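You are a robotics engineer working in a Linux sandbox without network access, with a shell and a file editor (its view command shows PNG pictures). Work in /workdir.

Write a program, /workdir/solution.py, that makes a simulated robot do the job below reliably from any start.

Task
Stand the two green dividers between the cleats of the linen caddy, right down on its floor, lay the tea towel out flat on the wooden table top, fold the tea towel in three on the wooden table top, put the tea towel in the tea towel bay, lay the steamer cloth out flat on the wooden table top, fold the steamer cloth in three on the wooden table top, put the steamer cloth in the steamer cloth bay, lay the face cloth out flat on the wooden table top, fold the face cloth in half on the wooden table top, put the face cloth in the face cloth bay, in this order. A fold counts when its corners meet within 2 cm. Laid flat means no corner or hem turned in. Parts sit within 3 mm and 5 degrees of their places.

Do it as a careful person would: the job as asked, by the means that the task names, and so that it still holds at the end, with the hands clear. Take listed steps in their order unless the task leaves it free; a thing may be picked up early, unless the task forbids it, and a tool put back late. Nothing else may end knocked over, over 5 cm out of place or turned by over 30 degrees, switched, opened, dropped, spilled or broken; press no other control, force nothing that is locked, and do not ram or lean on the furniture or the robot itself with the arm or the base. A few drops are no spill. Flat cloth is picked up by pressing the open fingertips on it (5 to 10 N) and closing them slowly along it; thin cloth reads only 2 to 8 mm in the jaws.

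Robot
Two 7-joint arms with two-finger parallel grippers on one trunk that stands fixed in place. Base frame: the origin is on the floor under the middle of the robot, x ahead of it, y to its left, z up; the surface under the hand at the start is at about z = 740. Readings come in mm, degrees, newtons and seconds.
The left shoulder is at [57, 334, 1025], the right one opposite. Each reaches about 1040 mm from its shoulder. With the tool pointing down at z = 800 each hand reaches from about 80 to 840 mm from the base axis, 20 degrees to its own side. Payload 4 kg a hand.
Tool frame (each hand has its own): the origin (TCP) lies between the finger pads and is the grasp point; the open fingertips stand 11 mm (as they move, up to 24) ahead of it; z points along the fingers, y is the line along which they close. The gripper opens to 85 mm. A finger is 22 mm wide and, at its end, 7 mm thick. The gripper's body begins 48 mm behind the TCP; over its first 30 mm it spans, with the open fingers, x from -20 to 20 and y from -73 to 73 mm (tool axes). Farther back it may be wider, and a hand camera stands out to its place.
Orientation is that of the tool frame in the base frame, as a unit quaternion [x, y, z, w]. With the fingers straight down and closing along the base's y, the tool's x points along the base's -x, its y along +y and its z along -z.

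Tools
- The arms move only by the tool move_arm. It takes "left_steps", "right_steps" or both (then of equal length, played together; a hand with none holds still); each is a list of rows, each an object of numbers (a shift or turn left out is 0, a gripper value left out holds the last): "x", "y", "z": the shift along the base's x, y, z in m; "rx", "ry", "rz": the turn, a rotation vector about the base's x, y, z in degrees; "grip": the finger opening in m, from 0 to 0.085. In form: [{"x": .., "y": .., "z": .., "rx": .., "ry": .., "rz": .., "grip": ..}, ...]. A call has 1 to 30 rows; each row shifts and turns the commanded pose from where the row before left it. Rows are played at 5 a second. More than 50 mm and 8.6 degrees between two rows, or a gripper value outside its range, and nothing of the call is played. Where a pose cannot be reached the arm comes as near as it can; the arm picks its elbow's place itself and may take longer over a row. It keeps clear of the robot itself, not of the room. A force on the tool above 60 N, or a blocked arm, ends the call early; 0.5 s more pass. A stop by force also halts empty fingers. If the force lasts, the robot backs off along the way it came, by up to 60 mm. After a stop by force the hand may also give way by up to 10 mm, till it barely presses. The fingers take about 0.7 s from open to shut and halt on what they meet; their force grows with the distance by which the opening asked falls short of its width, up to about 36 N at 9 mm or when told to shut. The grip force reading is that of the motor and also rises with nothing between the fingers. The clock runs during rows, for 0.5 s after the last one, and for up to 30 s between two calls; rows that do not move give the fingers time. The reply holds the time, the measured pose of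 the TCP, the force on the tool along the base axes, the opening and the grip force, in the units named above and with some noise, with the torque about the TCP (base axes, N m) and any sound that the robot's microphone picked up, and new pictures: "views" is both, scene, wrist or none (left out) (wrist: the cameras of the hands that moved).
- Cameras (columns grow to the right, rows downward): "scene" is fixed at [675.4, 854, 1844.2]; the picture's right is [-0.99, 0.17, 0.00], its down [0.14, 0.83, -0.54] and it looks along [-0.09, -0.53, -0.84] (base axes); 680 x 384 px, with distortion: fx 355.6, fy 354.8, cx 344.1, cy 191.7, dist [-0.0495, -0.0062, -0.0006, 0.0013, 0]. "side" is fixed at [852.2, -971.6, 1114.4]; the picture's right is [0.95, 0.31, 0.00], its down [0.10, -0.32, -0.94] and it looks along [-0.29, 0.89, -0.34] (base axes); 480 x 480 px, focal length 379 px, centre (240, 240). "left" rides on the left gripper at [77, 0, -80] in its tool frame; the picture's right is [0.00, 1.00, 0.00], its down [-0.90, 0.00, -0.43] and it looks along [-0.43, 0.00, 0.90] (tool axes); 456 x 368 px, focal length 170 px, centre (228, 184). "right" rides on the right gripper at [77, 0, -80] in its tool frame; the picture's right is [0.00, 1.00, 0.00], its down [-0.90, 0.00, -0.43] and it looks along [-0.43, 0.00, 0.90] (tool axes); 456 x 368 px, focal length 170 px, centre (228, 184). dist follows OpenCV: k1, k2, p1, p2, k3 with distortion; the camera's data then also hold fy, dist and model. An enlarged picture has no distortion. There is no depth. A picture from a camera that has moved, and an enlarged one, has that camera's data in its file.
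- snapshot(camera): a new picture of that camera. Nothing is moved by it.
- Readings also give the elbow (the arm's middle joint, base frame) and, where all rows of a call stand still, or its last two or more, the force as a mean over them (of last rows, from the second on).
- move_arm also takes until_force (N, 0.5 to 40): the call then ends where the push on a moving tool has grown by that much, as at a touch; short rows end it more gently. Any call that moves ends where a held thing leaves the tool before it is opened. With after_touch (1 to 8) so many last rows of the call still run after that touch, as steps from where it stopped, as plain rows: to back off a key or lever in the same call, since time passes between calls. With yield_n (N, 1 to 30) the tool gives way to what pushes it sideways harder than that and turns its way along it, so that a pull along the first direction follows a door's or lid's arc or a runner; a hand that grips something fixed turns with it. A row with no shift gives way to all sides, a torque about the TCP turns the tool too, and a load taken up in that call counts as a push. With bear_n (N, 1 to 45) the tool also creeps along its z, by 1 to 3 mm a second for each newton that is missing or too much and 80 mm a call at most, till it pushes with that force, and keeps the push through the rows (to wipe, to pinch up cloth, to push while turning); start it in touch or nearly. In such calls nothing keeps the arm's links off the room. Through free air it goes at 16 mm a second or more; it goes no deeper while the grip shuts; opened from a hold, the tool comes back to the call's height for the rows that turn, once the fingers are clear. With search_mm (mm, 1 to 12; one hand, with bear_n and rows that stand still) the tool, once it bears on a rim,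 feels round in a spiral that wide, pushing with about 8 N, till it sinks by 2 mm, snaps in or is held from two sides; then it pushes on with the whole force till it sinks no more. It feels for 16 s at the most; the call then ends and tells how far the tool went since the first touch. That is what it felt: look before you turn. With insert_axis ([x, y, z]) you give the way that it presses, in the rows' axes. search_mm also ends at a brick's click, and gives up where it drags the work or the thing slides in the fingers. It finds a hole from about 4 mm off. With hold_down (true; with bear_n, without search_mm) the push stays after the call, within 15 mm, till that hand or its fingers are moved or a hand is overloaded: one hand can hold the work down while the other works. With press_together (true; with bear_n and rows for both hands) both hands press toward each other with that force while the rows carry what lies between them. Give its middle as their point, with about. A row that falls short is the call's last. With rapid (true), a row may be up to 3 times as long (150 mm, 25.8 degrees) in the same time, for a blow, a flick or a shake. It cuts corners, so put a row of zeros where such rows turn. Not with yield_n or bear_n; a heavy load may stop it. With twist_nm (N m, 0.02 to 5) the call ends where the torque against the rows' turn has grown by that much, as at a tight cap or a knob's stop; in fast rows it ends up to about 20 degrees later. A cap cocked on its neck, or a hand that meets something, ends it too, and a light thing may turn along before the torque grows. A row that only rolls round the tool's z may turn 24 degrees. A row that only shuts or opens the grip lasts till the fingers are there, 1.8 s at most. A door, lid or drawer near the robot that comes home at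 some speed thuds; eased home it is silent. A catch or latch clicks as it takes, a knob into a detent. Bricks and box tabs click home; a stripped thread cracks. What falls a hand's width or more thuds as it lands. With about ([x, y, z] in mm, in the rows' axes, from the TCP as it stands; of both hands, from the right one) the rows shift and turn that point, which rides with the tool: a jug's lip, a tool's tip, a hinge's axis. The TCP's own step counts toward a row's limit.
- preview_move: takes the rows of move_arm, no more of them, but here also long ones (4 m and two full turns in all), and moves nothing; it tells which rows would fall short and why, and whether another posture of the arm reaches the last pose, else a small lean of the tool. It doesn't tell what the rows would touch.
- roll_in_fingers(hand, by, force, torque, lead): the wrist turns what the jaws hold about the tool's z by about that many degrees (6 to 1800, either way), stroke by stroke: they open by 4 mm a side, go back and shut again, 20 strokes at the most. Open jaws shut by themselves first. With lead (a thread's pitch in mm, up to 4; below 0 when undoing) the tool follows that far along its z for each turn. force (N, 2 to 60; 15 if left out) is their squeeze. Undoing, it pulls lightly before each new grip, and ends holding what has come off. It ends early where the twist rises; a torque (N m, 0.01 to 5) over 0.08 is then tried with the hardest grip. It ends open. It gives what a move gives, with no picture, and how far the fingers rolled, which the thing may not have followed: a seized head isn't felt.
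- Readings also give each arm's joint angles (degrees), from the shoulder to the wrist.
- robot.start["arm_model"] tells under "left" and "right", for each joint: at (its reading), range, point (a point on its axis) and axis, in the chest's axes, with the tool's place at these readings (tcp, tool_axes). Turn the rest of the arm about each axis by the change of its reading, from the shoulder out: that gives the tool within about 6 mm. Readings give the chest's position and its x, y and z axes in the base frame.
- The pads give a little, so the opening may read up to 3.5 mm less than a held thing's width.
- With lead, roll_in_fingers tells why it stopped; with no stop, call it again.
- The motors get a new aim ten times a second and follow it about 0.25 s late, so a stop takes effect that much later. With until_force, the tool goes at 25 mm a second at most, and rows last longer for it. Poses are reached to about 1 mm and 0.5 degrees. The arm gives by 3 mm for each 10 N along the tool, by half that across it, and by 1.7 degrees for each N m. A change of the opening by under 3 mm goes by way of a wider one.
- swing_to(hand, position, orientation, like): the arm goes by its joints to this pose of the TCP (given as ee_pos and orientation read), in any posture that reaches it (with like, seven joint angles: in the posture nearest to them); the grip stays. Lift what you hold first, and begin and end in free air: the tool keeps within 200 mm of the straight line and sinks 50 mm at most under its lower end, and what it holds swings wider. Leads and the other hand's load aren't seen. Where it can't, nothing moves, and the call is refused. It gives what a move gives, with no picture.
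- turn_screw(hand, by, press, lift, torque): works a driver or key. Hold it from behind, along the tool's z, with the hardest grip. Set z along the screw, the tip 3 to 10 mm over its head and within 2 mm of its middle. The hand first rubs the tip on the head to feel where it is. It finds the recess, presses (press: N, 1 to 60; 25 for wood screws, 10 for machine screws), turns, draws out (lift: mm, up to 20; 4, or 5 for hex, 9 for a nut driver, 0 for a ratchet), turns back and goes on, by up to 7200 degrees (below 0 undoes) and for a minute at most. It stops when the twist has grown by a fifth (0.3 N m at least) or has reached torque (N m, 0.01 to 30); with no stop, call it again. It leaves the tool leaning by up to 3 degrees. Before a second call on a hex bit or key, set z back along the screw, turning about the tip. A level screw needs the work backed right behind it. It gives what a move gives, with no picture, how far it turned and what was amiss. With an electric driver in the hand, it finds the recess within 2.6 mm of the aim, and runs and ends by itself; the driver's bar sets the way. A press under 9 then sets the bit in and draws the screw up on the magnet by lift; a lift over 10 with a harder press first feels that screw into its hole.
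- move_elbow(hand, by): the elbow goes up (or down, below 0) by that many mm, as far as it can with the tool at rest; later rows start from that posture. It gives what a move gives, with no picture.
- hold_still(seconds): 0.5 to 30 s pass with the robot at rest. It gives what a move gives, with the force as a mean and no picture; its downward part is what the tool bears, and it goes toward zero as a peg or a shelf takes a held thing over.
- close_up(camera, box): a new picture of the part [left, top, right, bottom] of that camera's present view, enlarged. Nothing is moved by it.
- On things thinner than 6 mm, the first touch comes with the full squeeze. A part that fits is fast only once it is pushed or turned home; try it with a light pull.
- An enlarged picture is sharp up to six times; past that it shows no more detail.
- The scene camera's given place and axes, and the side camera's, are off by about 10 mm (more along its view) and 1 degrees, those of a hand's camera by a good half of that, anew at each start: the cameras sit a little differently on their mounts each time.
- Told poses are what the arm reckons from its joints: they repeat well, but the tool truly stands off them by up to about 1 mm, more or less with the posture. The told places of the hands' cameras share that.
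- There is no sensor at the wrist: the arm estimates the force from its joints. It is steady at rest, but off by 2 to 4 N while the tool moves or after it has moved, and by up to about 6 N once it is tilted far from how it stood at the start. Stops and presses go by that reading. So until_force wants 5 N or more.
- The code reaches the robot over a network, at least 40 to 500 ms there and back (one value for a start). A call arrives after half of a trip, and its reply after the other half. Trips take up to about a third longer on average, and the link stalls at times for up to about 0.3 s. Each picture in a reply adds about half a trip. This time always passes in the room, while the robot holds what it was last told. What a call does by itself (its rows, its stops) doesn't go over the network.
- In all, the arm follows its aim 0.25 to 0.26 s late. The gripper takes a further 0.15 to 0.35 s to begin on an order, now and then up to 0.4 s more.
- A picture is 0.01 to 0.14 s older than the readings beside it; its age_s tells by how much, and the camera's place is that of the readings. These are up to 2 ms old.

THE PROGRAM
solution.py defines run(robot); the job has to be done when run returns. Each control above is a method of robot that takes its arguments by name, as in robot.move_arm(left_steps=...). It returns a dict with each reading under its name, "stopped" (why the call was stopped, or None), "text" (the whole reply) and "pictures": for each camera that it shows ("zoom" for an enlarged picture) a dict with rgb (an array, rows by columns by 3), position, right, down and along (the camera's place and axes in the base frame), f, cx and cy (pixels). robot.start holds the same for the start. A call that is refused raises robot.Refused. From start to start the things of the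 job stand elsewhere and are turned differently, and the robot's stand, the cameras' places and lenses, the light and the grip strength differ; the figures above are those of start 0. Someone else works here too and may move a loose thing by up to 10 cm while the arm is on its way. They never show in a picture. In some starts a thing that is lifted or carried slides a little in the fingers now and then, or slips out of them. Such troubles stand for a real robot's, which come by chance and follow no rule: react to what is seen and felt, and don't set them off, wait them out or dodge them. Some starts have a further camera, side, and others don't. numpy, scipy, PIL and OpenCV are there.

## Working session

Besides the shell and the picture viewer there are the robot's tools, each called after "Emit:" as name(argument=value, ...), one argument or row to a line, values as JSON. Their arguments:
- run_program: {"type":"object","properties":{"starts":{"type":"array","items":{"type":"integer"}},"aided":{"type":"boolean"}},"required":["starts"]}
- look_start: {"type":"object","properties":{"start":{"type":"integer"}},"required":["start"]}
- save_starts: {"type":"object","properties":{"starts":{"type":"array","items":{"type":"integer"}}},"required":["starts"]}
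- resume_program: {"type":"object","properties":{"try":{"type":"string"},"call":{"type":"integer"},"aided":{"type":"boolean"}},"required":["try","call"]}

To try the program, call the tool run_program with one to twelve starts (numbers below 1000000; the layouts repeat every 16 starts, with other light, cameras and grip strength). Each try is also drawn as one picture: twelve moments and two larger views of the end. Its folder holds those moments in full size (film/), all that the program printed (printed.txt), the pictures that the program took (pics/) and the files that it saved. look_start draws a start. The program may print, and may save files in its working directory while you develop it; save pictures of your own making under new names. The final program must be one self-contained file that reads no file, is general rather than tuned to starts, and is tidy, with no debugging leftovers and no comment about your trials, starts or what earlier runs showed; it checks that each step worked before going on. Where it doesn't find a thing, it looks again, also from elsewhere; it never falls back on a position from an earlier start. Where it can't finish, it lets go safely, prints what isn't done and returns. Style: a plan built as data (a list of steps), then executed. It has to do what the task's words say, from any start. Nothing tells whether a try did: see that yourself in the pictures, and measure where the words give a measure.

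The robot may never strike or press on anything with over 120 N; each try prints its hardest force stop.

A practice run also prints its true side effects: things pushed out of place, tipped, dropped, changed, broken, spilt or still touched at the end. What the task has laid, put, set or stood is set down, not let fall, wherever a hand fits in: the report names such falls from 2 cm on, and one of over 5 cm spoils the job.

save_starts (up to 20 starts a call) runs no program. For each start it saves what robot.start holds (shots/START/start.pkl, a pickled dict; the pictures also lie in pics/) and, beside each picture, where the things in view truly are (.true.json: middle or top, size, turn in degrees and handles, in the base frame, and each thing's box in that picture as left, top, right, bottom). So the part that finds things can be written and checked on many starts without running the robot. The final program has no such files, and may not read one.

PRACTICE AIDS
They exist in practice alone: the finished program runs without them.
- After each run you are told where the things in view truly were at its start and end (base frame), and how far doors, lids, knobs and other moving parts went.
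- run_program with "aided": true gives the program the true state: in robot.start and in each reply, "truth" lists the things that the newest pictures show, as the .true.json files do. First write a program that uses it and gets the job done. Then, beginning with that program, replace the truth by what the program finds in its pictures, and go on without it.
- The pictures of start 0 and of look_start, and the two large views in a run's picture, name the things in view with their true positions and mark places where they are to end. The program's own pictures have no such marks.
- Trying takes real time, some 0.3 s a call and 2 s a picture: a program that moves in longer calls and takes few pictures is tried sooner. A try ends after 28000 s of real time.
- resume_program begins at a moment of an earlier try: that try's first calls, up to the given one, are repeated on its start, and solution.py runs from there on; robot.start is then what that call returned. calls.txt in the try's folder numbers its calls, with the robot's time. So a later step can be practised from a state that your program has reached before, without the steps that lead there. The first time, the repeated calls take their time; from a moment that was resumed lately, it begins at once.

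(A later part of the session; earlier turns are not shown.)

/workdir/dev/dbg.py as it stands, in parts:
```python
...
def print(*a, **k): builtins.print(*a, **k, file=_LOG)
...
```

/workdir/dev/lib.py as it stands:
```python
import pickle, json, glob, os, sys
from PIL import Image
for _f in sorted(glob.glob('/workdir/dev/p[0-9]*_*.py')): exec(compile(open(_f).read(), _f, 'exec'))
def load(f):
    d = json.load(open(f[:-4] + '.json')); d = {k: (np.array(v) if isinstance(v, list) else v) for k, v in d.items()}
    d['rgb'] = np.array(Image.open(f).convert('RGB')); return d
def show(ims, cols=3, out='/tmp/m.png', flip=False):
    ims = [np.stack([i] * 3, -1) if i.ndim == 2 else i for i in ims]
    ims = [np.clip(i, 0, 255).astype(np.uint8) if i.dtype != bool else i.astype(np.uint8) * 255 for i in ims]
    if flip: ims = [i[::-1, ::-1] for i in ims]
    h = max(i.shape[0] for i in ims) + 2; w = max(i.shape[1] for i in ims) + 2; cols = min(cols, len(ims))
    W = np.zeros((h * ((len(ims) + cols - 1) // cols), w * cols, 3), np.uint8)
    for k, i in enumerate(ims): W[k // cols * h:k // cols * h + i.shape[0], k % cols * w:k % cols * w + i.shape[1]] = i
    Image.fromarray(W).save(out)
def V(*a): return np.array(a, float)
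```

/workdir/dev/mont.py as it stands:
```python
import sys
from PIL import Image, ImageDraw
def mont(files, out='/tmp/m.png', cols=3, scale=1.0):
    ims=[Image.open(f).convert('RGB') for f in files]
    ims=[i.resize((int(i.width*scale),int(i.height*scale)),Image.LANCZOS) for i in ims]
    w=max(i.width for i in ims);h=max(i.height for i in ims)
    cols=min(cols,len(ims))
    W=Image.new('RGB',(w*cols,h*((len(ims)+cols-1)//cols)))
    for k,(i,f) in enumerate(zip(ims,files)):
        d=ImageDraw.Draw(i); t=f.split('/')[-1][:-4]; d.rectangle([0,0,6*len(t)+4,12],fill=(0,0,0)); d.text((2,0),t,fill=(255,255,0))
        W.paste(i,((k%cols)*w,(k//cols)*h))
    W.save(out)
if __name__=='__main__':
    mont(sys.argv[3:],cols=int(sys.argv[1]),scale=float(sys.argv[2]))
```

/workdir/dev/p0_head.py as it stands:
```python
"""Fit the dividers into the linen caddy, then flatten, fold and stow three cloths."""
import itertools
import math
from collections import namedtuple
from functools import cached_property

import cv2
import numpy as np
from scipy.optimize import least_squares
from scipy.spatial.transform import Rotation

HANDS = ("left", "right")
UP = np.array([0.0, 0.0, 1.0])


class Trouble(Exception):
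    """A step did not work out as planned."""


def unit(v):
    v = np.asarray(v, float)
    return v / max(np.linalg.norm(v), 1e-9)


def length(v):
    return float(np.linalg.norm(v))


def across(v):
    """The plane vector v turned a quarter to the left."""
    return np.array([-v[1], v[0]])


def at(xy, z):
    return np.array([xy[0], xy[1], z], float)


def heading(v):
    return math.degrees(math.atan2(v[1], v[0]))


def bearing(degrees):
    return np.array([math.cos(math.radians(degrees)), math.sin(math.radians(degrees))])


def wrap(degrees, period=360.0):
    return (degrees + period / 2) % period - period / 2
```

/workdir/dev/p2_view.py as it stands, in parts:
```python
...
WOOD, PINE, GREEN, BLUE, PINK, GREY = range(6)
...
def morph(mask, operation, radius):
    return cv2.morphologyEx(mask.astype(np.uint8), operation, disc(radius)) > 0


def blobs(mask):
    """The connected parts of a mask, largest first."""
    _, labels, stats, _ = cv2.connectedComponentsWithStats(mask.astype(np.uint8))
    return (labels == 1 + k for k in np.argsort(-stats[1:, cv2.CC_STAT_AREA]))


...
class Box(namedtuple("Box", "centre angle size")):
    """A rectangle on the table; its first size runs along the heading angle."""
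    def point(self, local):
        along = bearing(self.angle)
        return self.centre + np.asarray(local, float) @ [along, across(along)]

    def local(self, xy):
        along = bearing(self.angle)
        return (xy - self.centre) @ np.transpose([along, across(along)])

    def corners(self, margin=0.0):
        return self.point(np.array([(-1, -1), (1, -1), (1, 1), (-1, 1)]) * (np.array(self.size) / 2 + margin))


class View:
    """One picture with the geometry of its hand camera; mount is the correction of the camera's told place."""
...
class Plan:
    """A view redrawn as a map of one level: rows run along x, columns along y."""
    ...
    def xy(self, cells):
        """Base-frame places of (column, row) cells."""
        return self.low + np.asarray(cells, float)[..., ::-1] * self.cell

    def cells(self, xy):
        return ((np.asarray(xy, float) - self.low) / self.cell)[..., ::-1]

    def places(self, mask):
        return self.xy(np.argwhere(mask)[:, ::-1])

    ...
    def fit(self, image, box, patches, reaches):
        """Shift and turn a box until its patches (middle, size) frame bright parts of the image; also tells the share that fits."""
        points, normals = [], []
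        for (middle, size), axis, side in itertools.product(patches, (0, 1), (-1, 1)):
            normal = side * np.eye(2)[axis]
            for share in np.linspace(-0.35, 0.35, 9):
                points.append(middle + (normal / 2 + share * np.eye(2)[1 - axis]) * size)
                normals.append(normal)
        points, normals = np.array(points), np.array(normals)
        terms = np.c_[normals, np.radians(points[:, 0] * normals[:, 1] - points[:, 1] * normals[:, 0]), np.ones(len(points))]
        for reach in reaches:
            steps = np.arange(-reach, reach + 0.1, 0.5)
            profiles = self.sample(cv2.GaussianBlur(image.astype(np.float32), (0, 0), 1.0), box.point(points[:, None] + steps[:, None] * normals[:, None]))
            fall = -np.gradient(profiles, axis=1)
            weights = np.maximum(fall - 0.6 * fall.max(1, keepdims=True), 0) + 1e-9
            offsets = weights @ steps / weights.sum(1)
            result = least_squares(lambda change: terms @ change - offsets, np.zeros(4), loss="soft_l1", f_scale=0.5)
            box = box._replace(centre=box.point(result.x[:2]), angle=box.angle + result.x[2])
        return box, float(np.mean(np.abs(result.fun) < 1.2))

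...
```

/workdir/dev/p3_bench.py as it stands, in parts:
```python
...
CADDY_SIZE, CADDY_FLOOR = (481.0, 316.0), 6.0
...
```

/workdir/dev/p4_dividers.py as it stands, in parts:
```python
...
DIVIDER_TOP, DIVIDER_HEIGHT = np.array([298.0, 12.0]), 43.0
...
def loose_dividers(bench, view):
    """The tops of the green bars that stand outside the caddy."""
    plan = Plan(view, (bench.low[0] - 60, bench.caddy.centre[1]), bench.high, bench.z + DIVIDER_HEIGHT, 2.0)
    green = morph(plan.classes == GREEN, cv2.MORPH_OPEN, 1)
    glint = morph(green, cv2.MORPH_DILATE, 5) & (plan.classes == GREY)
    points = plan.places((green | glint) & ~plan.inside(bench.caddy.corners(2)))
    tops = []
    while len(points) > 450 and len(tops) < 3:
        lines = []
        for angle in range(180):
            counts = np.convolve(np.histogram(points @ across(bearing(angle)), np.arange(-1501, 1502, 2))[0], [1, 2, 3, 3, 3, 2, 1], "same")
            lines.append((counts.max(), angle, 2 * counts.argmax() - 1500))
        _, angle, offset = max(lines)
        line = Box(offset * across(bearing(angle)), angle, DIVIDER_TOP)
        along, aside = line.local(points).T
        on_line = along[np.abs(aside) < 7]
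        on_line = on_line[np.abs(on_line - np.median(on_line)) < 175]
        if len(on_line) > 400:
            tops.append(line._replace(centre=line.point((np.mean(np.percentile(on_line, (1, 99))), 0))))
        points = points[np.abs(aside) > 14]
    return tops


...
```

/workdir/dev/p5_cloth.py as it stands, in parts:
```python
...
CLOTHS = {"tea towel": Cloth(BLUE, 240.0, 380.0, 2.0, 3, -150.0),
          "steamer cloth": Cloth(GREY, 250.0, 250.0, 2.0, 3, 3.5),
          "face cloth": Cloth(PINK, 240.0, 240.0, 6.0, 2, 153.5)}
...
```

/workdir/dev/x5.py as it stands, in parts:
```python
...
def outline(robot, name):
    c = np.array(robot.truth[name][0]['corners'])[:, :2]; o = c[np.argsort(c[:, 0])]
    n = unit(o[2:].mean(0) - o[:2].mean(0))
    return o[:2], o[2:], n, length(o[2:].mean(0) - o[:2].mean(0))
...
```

Emit:
resume_program(
  try="013_start1",
  call=127,
  aided=true,
)

```text
start 1: the program ran to its end; ended at 245 s after 17 calls; force stops 0; side effects: none; picture: runs/016_start1/film.png
truly, at the start (base frame, mm): caddy divider middle [426.0, 251.0, 761.0], turned -7.0 degrees; caddy divider middle [562.0, 132.0, 761.0], turned 7.0 degrees; tea towel middle [367.0, 515.0, 755.0], its own corners [[320.0, 645.0, 767.0], [302.0, 588.0, 742.0], [484.0, 471.0, 741.0], [397.0, 474.0, 757.0]], 25% lying open; wooden table top top [601.0, 300.0, 740.0], turned -90.0 degrees; tea towel bay top [384.0, -110.0, 746.0], turned -90.0 degrees; steamer cloth middle [616.0, 584.0, 759.0], its own corners [[567.0, 629.0, 741.0], [621.0, 532.0, 741.0], [577.0, 552.0, 796.0], [621.0, 700.0, 741.0]], 25% lying open; steamer cloth bay top [538.0, -110.0, 746.0], turned -90.0 degrees; face cloth middle [761.0, 302.0, 759.0], its own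 corners [[675.0, 337.0, 743.0], [718.0, 263.0, 744.0], [882.0, 239.0, 743.0], [752.0, 400.0, 745.0]], 37% lying open; face cloth bay top [688.0, -110.0, 746.0], turned -90.0 degrees; orange t-shirt middle [607.0, -513.0, 778.0], its own corners (two of the hem, then the upper outer ends) [[591.0, -556.0, 746.0], [594.0, -490.0, 746.0], [590.0, -423.0, 746.0], [646.0, -571.0, 746.0]], the middle of its top edge [611.0, -476.0, 793.0], 18% lying open; washing basket middle [503.0, -505.0, 777.0], turned -90.0 degrees; orange t-shirt middle [405.0, -494.0, 777.0], its own corners (two of the hem, then the upper outer ends) [[335.0, -496.0, 747.0], [396.0, -497.0, 746.0], [435.0, -591.0, 746.0], [348.0, -416.0, 751.0]], the middle of its top edge [490.0, -493.0, 748.0], 19% lying open; linen caddy middle [534.0, -110.0, 762.0], turned -90.0 degrees
truly, at the end (base frame, mm): caddy divider middle [473.0, -111.0, 767.0], turned 90.0 degrees; caddy divider middle [603.0, -109.0, 767.0], turned 90.0 degrees; tea towel middle [367.0, 515.0, 755.0], its own corners [[320.0, 645.0, 767.0], [302.0, 588.0, 742.0], [480.0, 471.0, 741.0], [396.0, 474.0, 758.0]], 25% lying open; wooden table top top [601.0, 300.0, 740.0], turned -90.0 degrees; tea towel bay top [385.0, -110.0, 746.0], turned -90.0 degrees; steamer cloth middle [541.0, -98.0, 756.0], its own corners [[490.0, 11.0, 748.0], [498.0, -232.0, 750.0], [480.0, -118.0, 747.0], [561.0, 15.0, 747.0]], 32% lying open; steamer cloth bay top [538.0, -110.0, 746.0], turned -90.0 degrees; face cloth middle [768.0, 302.0, 759.0], its own corners [[672.0, 330.0, 743.0], [737.0, 246.0, 743.0], [902.0, 243.0, 743.0], [751.0, 399.0, 745.0]], 40% lying open; face cloth bay top [688.0, -110.0, 746.0], turned -90.0 degrees; linen caddy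 middle [535.0, -110.0, 762.0], turned -90.0 degrees; orange t-shirt middle [405.0, -494.0, 777.0], its own corners (two of the hem, then the upper outer ends) [[335.0, -496.0, 747.0], [396.0, -497.0, 746.0], [435.0, -591.0, 746.0], [348.0, -416.0, 751.0]], the middle of its top edge [490.0, -493.0, 748.0], 19% lying open; washing basket middle [503.0, -505.0, 777.0], turned -90.0 degrees
2 trail 50 42 4
HELD [2.1, 2.1]
```

```bash
cd /workdir; for R in $(ls -d runs/*_start1 | tail -3); do grep -h "TRUTH\|STOP\|!" $R/log.txt | cut -c1-125; ls $R/pics/*.png | tail -4 >> /tmp/f2; done; python3 dev/mont.py 4 0.6 $(cat /tmp/f2); rm /tmp/f2
```

```text
  TRUTH pinched steamer cloth [[417, 340, 762], [412, 91, 741], [514, 87, 741], [501, 339, 741]] open 0.36 top 766.0 sides [8
  TRUTH lifted steamer cloth [[497, 21, 828], [498, -232, 822], [525, -251, 775], [513, 4, 747]] open 0.13 top 891.0 sides [8
  TRUTH in steamer cloth [[508, 17, 760], [503, -232, 749], [503, -248, 747], [519, 4, 747]] open 0.36 top 766.0 sides [21, 2
  TRUTH stowed steamer cloth [[501, 16, 759], [502, -232, 752], [503, -248, 747], [517, 4, 746]] open 0.39 top 767.0 sides [2
  TRUTH pinched steamer cloth [[417, 341, 763], [411, 92, 741], [486, 86, 747], [482, 336, 752]] open 0.29 top 776.0 sides [6
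  TRUTH lifted steamer cloth [[491, 20, 817], [502, -228, 803], [510, -239, 874], [515, 12, 879]] open 0.11 top 902.0 sides [
  TRUTH in steamer cloth [[500, 19, 768], [499, -230, 746], [562, -238, 749], [567, 13, 752]] open 0.28 top 776.0 sides [69, 
  TRUTH stowed steamer cloth [[499, 18, 769], [498, -228, 747], [575, -240, 747], [574, 15, 747]] open 0.35 top 769.0 sides [
  TRUTH pinched steamer cloth [[457, 340, 769], [451, 93, 761], [523, 84, 741], [524, 338, 741]] open 0.31 top 778.0 sides [7
  TRUTH lifted steamer cloth [[567, 15, 895], [564, -233, 888], [481, -119, 747], [560, 21, 809]] open 0.27 top 903.0 sides [
  TRUTH in steamer cloth [[515, 15, 770], [512, -233, 762], [480, -118, 747], [554, 16, 747]] open 0.27 top 788.0 sides [45, 
  TRUTH stowed steamer cloth [[490, 11, 748], [498, -232, 750], [480, -118, 747], [561, 15, 747]] open 0.32 top 788.0 sides [
```

View /tmp/m.png

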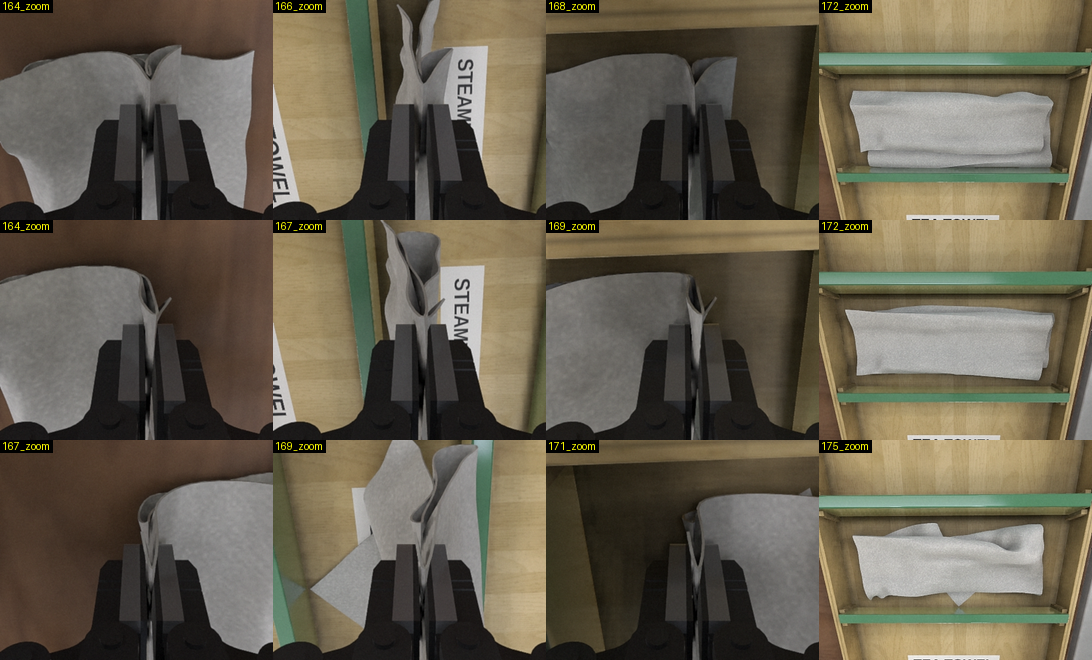

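```bash
cd /workdir; cat > /tmp/c0.py <<'E'
exec(open('/workdir/dev/lib.py').read())
for f in sorted(glob.glob('/workdir/runs/00[56]*/looks.pkl')):
    D = pickle.load(open(f,'rb')); print(f.split('/')[3], [(d[1][:3], d[4]['lies_open']) for d in D])
print(D[0][4])
T=[]
for k in range(16):
    t={x['name']:x for x in json.load(open('/workdir/shots/%d/pics/000_scene.true.json'%k))['things']}
    c=np.array(t['wooden table top']['top'][:2]); near=c[0]-337; edge=c[1]-410+158
    print(k, near, edge, [ (np.array(t[n]['corners'])[:,:2].min(0)-(near,edge)).astype(int).tolist()+(np.array(t[n]['corners'])[:,:2].max(0)-(near,edge)).astype(int).tolist() for n in CLOTHS if n in t])
E
python3 /tmp/c0.py
```

```text
006_start1 [('ste', 0.25), ('ste', 0.64), ('ste', 0.93), ('ste', 0.94), ('ste', 0.93), ('ste', 0.94), ('ste', 0.57), ('ste', 0.33)]
006_start3 [('tea', 0.24), ('tea', 0.37)]
006_start7 [('ste', 0.26), ('ste', 0.61), ('ste', 0.36), ('ste', 0.31)]
006_start8 [('fac', 0.36), ('fac', 0.42), ('fac', 0.45), ('fac', 0.48)]
{'name': 'face cloth', 'centre': [757.0, 186.0, 759.0], 'corners': [[890.0, 145.0, 752.0], [769.0, 284.0, 744.0], [655.0, 186.0, 750.0], [886.0, 116.0, 743.0]], 'top_z': 790.0, 'own_corners': [[681.0, 234.0, 745.0], [717.0, 137.0, 743.0], [886.0, 116.0, 743.0], [769.0, 284.0, 744.0]], 'lies_open': 0.36}
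0 314.0 -102.0 [[22, 379, 222, 611], [279, 416, 440, 627], [348, 106, 546, 294]]
1 264.0 48.0 [[35, 354, 220, 597], [272, 488, 419, 652], [397, 191, 631, 352]]
2 214.0 -2.0 [[8, 351, 248, 565], [335, 413, 488, 597], [337, 139, 563, 308]]
3 314.0 -102.0 [[14, 385, 229, 622], [340, 489, 468, 643], [368, 153, 583, 322]]
4 314.0 -102.0 [[76, 359, 283, 589], [323, 448, 480, 593], [414, 172, 628, 379]]
5 264.0 -52.0 [[30, 368, 206, 612], [315, 515, 454, 694], [304, 252, 541, 386]]
6 314.0 -102.0 [[20, 381, 210, 628], [251, 395, 416, 619], [389, 215, 624, 370]]
7 314.0 -102.0 [[21, 308, 189, 606], [317, 506, 455, 657], [357, 236, 582, 370]]
8 314.0 -102.0 [[76, 359, 283, 589], [318, 413, 482, 601], [341, 218, 576, 386]]
9 314.0 -2.0 [[63, 401, 216, 611], [332, 365, 479, 578], [357, 169, 589, 347]]
10 214.0 -102.0 [[26, 383, 221, 574], [351, 443, 470, 582], [332, 178, 570, 333]]
11 214.0 -2.0 [[37, 304, 196, 556], [323, 466, 461, 615], [341, 218, 576, 386]]
12 314.0 -2.0 [[35, 407, 251, 636], [301, 468, 463, 652], [374, 205, 616, 310]]
13 264.0 -52.0 [[32, 392, 219, 620], [292, 452, 463, 638], [315, 164, 530, 342]]
14 314.0 -102.0 [[19, 347, 249, 556], [286, 444, 409, 638], [364, 246, 594, 360]]
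15 264.0 -102.0 [[25, 295, 227, 548], [278, 443, 454, 610], [364, 174, 561, 365]]
```

```bash
cd /workdir; cat > dev/p5_shape.py <<'E'


# ---------------------------------------------------------------- seeing cloth

Cloth = namedtuple("Cloth", "name colour length width thickness layers bay")
TEA_TOWEL = Cloth("tea towel", BLUE, 380.0, 240.0, 2.0, 3, -150.0)
STEAMER_CLOTH = Cloth("steamer cloth", GREY, 250.0, 250.0, 2.0, 3, 3.5)
FACE_CLOTH = Cloth("face cloth", PINK, 240.0, 240.0, 5.0, 2, 153.5)
CLOTHS = (TEA_TOWEL, STEAMER_CLOTH, FACE_CLOTH)

Tip = namedtuple("Tip", "index xy inward angle blunt")


def fabric(plan, cloth):
    """The cells of a plan that show this cloth; the tea towel's white checks are told by the blue beside them."""
    blue = morph(plan.classes == BLUE, cv2.MORPH_OPEN, 1.5 / plan.cell)
    checks = morph(blue, cv2.MORPH_DILATE, 9 / plan.cell) & np.isin(plan.classes, (BLUE, GREY))
    mask = checks if cloth.colour == BLUE else (plan.classes == cloth.colour) & ~checks
    return morph(morph(mask, cv2.MORPH_CLOSE, 1.5 / plan.cell), cv2.MORPH_OPEN, 1 / plan.cell)


class Shape:
    """The outline of a cloth seen from above, as points a millimetre apart that run counterclockwise."""

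    def __init__(self, plan, mask):
        self.plan = plan
        contour = max(cv2.findContours(np.uint8(mask), cv2.RETR_EXTERNAL, cv2.CHAIN_APPROX_NONE)[0], key=len)
        self.mask = cv2.fillPoly(np.zeros(mask.shape, np.uint8), [contour], 1) > 0
        self.area = self.mask.sum() * plan.cell ** 2
        self.centre = plan.places(self.mask).mean(0)
        ring = gaussian_filter1d(plan.xy(contour[:, 0]), 1.0, axis=0, mode="wrap")
        ring = np.vstack([ring, ring[:1]])
        run = np.r_[0, np.cumsum(np.linalg.norm(np.diff(ring, axis=0), axis=1))]
        self.outline = np.transpose([np.interp(np.arange(0, run[-1], 1.0), run, ring[:, k]) for k in (0, 1)])

    def stretch_of(self, first, last):
        return self.outline[np.arange(first, last + 1) % len(self.outline)]

    @cached_property
    def tips(self):
        """The outward bends of the outline; blunt is how far a bend stays behind the meeting point of its two sides."""
        ahead, behind = (np.roll(self.outline, shift, 0) - self.outline for shift in (-14, 14))
        bend = np.degrees(np.arctan2(behind[:, 1] * ahead[:, 0] - behind[:, 0] * ahead[:, 1], (behind * ahead).sum(1))) % 360
        tips = []
        for k in np.flatnonzero((bend < 150) & (bend == minimum_filter1d(bend, 25, mode="wrap"))):
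            sides = [self.stretch_of(k + 5, k + 20), self.stretch_of(k - 20, k - 5)[::-1]]
            ways = [unit(side[8:].mean(0) - side[:8].mean(0)) for side in sides]
            angle = (heading(ways[1]) - heading(ways[0])) % 360
            inward = bearing(heading(ways[0]) + angle / 2)
            off_sides = [across(way) @ (self.outline[k] - side.mean(0)) for way, side in zip(ways, sides)]
            tips.append(Tip(k, self.outline[k], inward, angle, (off_sides[0] - off_sides[1]) / 2))
        return tips
E
git init -q . 2>/dev/null; mv dev/p5_cloth.py dev/old_p5_cloth.py; rm -rf .git
sed -i 's/^from scipy.optimize import least_squares/from scipy.ndimage import gaussian_filter1d, minimum_filter1d\nfrom scipy.optimize import least_squares/' dev/p0_head.py
cat > /tmp/c1.py <<'E'
exec(open('/workdir/dev/lib.py').read())
ims=[]
for f,ks in (('3',(0,1)),('8',(0,1,3)),('7',(0,1,2)),('1',(0,1,2,6))):
    D = pickle.load(open('/workdir/runs/006_start%s/looks.pkl'%f,'rb'))
    for k in ks:
        tag,name,pic,mount,t,low,high,cc,z = D[k]; cl=[c for c in CLOTHS if c.name==name][0]
        m=np.array(t['corners'])[:,:2]; m=(m.min(0)+m.max(0))/2
        v=View(pic,mount); v.clear_part=lambda: np.ones(pic['rgb'].shape[:2],np.uint8)
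        p=Plan(v,m-190,m+190,z+cl.thickness,0.8); s=Shape(p,next(blobs(fabric(p,cl))))
        im=cv2.resize(p.rgb[::-1,::-1],None,fx=0.7,fy=0.7,interpolation=cv2.INTER_AREA).copy(); P=lambda xy: tuple(np.int32((np.array(p.seen.shape[::-1])-1-p.cells(xy))*0.7).tolist())
        for q in s.outline[::4]: cv2.circle(im,P(q),0,(0,255,0))
        oc=np.array(t['own_corners'])[:,:2]
        for q in oc: cv2.circle(im,P(q),5,(255,0,0))
        for tp in s.tips:
            cv2.line(im,P(tp.xy),P(tp.xy+20*tp.inward),(255,255,0)); cv2.putText(im,'%d %.1f'%(tp.angle,tp.blunt),P(tp.xy-8*tp.inward),0,0.35,(255,255,255))
        ims.append(im)
show(ims,4)
E
python3 /tmp/c1.py
```

```text
(no output)
```

View /tmp/m.png

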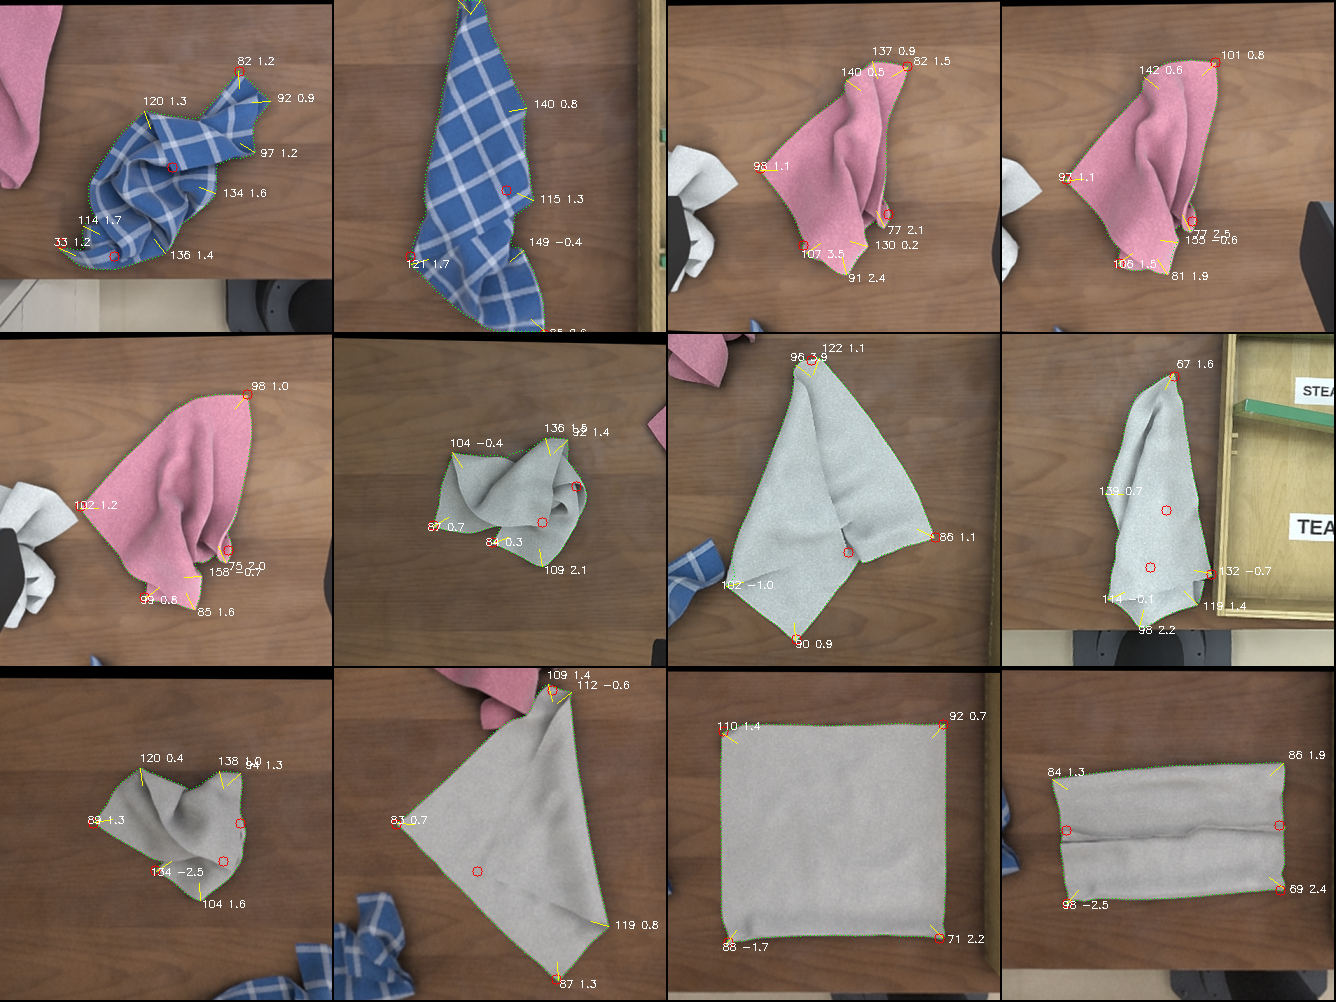

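```bash
cd /workdir; sed -n '/^def run/,$p' dev/e5.py | head -40; for k in 4 6; do grep -n "DIV\|HOME" runs/006_start$k/log.txt | cut -c1-200 | head -8; ls runs/006_start$k/pics | grep png | tr '\n' ' '; done
```

```text
def run(robot):
    K = int(os.getcwd().split('start')[-1]) % 12
    try: main(Spy(robot), K)
    except Exception as e:
        print(traceback.format_exc()); say('FAIL', repr(e)[:200])
21:HOME [ 1.   0.7 15.5]
38:HOME [-0.8  1.6 14.9]
55:HOME [ 1.1  2.4 15. ]
000_left.png 000_right.png 000_scene.png 000_side.png 005_left.png 006_right.png 008_left.png 009_right.png 012_left.png 013_right.png 016_left.png 017_right.png 024_right.png 025_right.png 028_right.png 030_right.png 033_right.png 034_zoom.png 050_right.png 051_right.png 20:HOME [-0.3 -0.2 16.4]
37:HOME [-0.5  2.1 15.8]
54:HOME [ 1.7  0.8 14.7]
000_left.png 000_right.png 000_scene.png 000_side.png 005_left.png 006_right.png 008_left.png 009_right.png 012_left.png 013_right.png 015_left.png 016_right.png 023_right.png 024_right.png 026_right.png 029_right.png 030_zoom.png 
```

```bash
cd /workdir; python3 dev/mont.py 4 0.7 runs/006_start4/pics/{033_right,034_zoom}.png runs/006_start6/pics/{029_right,030_zoom}.png; cat runs/006_start4/pics/034_zoom.true.json 2>/dev/null | head -c 300; ls runs/006_start4/pics | grep 034
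```

```text
034_zoom.json
034_zoom.png
```

View /tmp/m.png

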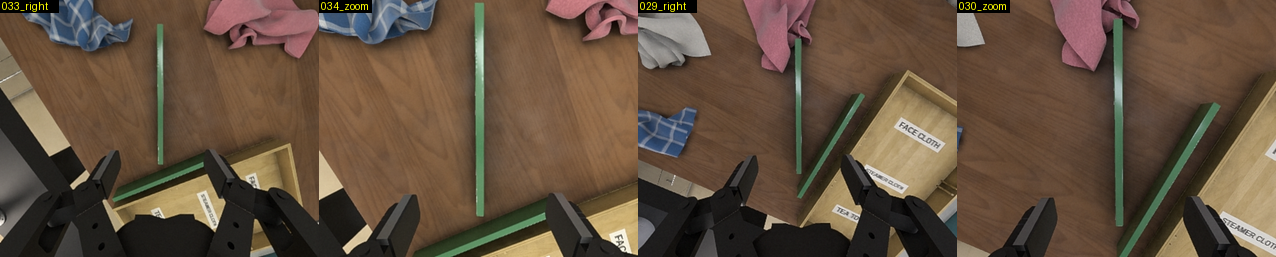

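```bash
cd /workdir; python3 - <<'E'
import re
s=open('dev/p4_dividers.py').read()
a=s.index("        on_line = along[np.abs(aside) < 7]"); b=s.index("        points = points[np.abs(aside) > 14]")
s=s[:a]+'''        middles = np.arange(along.min(), along.max(), 1.0)
        beyond = np.abs(along[np.abs(aside) < 7] - middles[:, None]) - DIVIDER_TOP[0] / 2
        score = (beyond < 0).sum(1) - 2 * (np.abs(beyond - 6) < 5).sum(1)
        if score.max() > 400:
            tops.append(line._replace(centre=line.point((np.median(middles[score >= 0.995 * score.max()]), 0))))
'''+s[b:]
open('dev/p4_dividers.py','w').write(s)
E
cat > /tmp/d1.py <<'E'
exec(open('/workdir/dev/lib.py').read())
for k in range(12):
    R='/workdir/runs/006_start%d/pics/'%k
    t=json.load(open('/workdir/shots/%d/pics/000_scene.true.json'%k))['things']; T=np.array([x for x in t if x['name']=='wooden table top'][0]['top'])[:2]
    class B: pass
    b=B(); b.low,b.high=T-(345,595),T+(342,595); b.caddy=Box(T+(-66.5,-410),0.,CADDY_SIZE); b.z=740
    out=[]
    for f in sorted(glob.glob(R+'*_zoom.png'))[:2]:
        n=int(os.path.basename(f)[:3]); g=R+'%03d_right.png'%(n-1)
        if not os.path.exists(g): continue
        v=View(load(g),np.zeros(6)); tops=sorted(loose_dividers(b,v),key=lambda t:length(t.centre-v.eye[:2]))
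        z=783; frame=tops[0].corners(25); plan=Plan(View(load(f),np.zeros(6)),frame.min(0),frame.max(0),z,0.6)
        gr=np.log((plan.rgb[...,1]+4.)/(plan.rgb[...,0]+4.)); top,share=plan.fit(gr,tops[0],[(np.zeros(2),DIVIDER_TOP)],(12,5,3))
        out.append((np.round(tops[0].local(top.centre),1).tolist(),round(share,2), round(min(length(top.centre-x.get('centre',x.get('middle',[0,0]))[:2]) for x in t if 'divider' in x['name']),1)))
    print(k,out)
E
python3 /tmp/d1.py
```

```text
0 [([-0.3, -0.2], 1.0, 1.9)]
1 [([1.0, 0.7], 0.08, 5.0), ([-4.1, -1.2], 0.0, 4.7)]
2 [([-0.1, -0.4], 1.0, 5.3), ([0.2, -0.5], 1.0, 5.5)]
3 [([0.7, -0.2], 1.0, 2.3), ([-0.4, -0.2], 0.86, 2.5)]
4 [([-2.0, -0.7], 0.0, 4.0)]
5 [([0.2, 0.2], 0.97, 4.6)]
6 [([1.9, 0.6], 0.86, 2.3)]
7 [([-2.2, 1.1], 0.81, 5.1), ([1.2, 0.0], 0.81, 4.8)]
8 [([0.9, -1.1], 0.5, 3.5), ([0.3, 0.6], 0.83, 4.0)]
9 [([1.8, -0.8], 0.97, 2.6)]
10 [([-3.3, -0.2], 0.75, 3.2), ([0.2, 0.9], 0.67, 6.6)]
11 [([0.6, 0.1], 1.0, 3.2), ([0.7, -0.3], 1.0, 3.6)]
```

```bash
cd /workdir; python3 - <<'E'
s=open('dev/p2_view.py').read()
s=s.replace("points[:, 1] * normals[:, 0]), np.ones(len(points))]","points[:, 1] * normals[:, 0]), np.abs(normals)]")
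s=s.replace("terms @ change - offsets, np.zeros(4)","terms @ change - offsets, np.zeros(5)")
s=s.replace("return box, float(np.mean(np.abs(result.fun) < 1.2))","return box, float(np.mean(np.abs(result.fun) < 1.2) * (np.abs(result.x[3:]).max() < 4.5))")
open('dev/p2_view.py','w').write(s)
E
python3 /tmp/d1.py
```

```text
0 [([-0.3, -0.2], 1.0, 1.9)]
1 [([1.0, 0.6], 1.0, 5.0), ([-4.1, -1.2], 1.0, 4.7)]
2 [([-0.1, -0.4], 1.0, 5.3), ([0.2, -0.5], 1.0, 5.5)]
3 [([0.7, -0.2], 1.0, 2.3), ([-0.4, -0.3], 1.0, 2.5)]
4 [([-2.0, -0.7], 1.0, 4.0)]
5 [([0.2, 0.2], 1.0, 4.6)]
6 [([-0.6, 0.7], 0.97, 4.5)]
7 [([-0.3, 1.1], 0.92, 5.8), ([0.4, -0.0], 0.92, 4.9)]
8 [([0.9, -1.1], 1.0, 3.5), ([0.3, 0.6], 1.0, 3.9)]
9 [([1.8, -0.8], 1.0, 2.6)]
10 [([-3.6, -0.2], 0.75, 2.9), ([-0.2, 0.9], 0.67, 7.0)]
11 [([0.6, 0.0], 1.0, 3.2), ([0.7, -0.3], 1.0, 3.6)]
```

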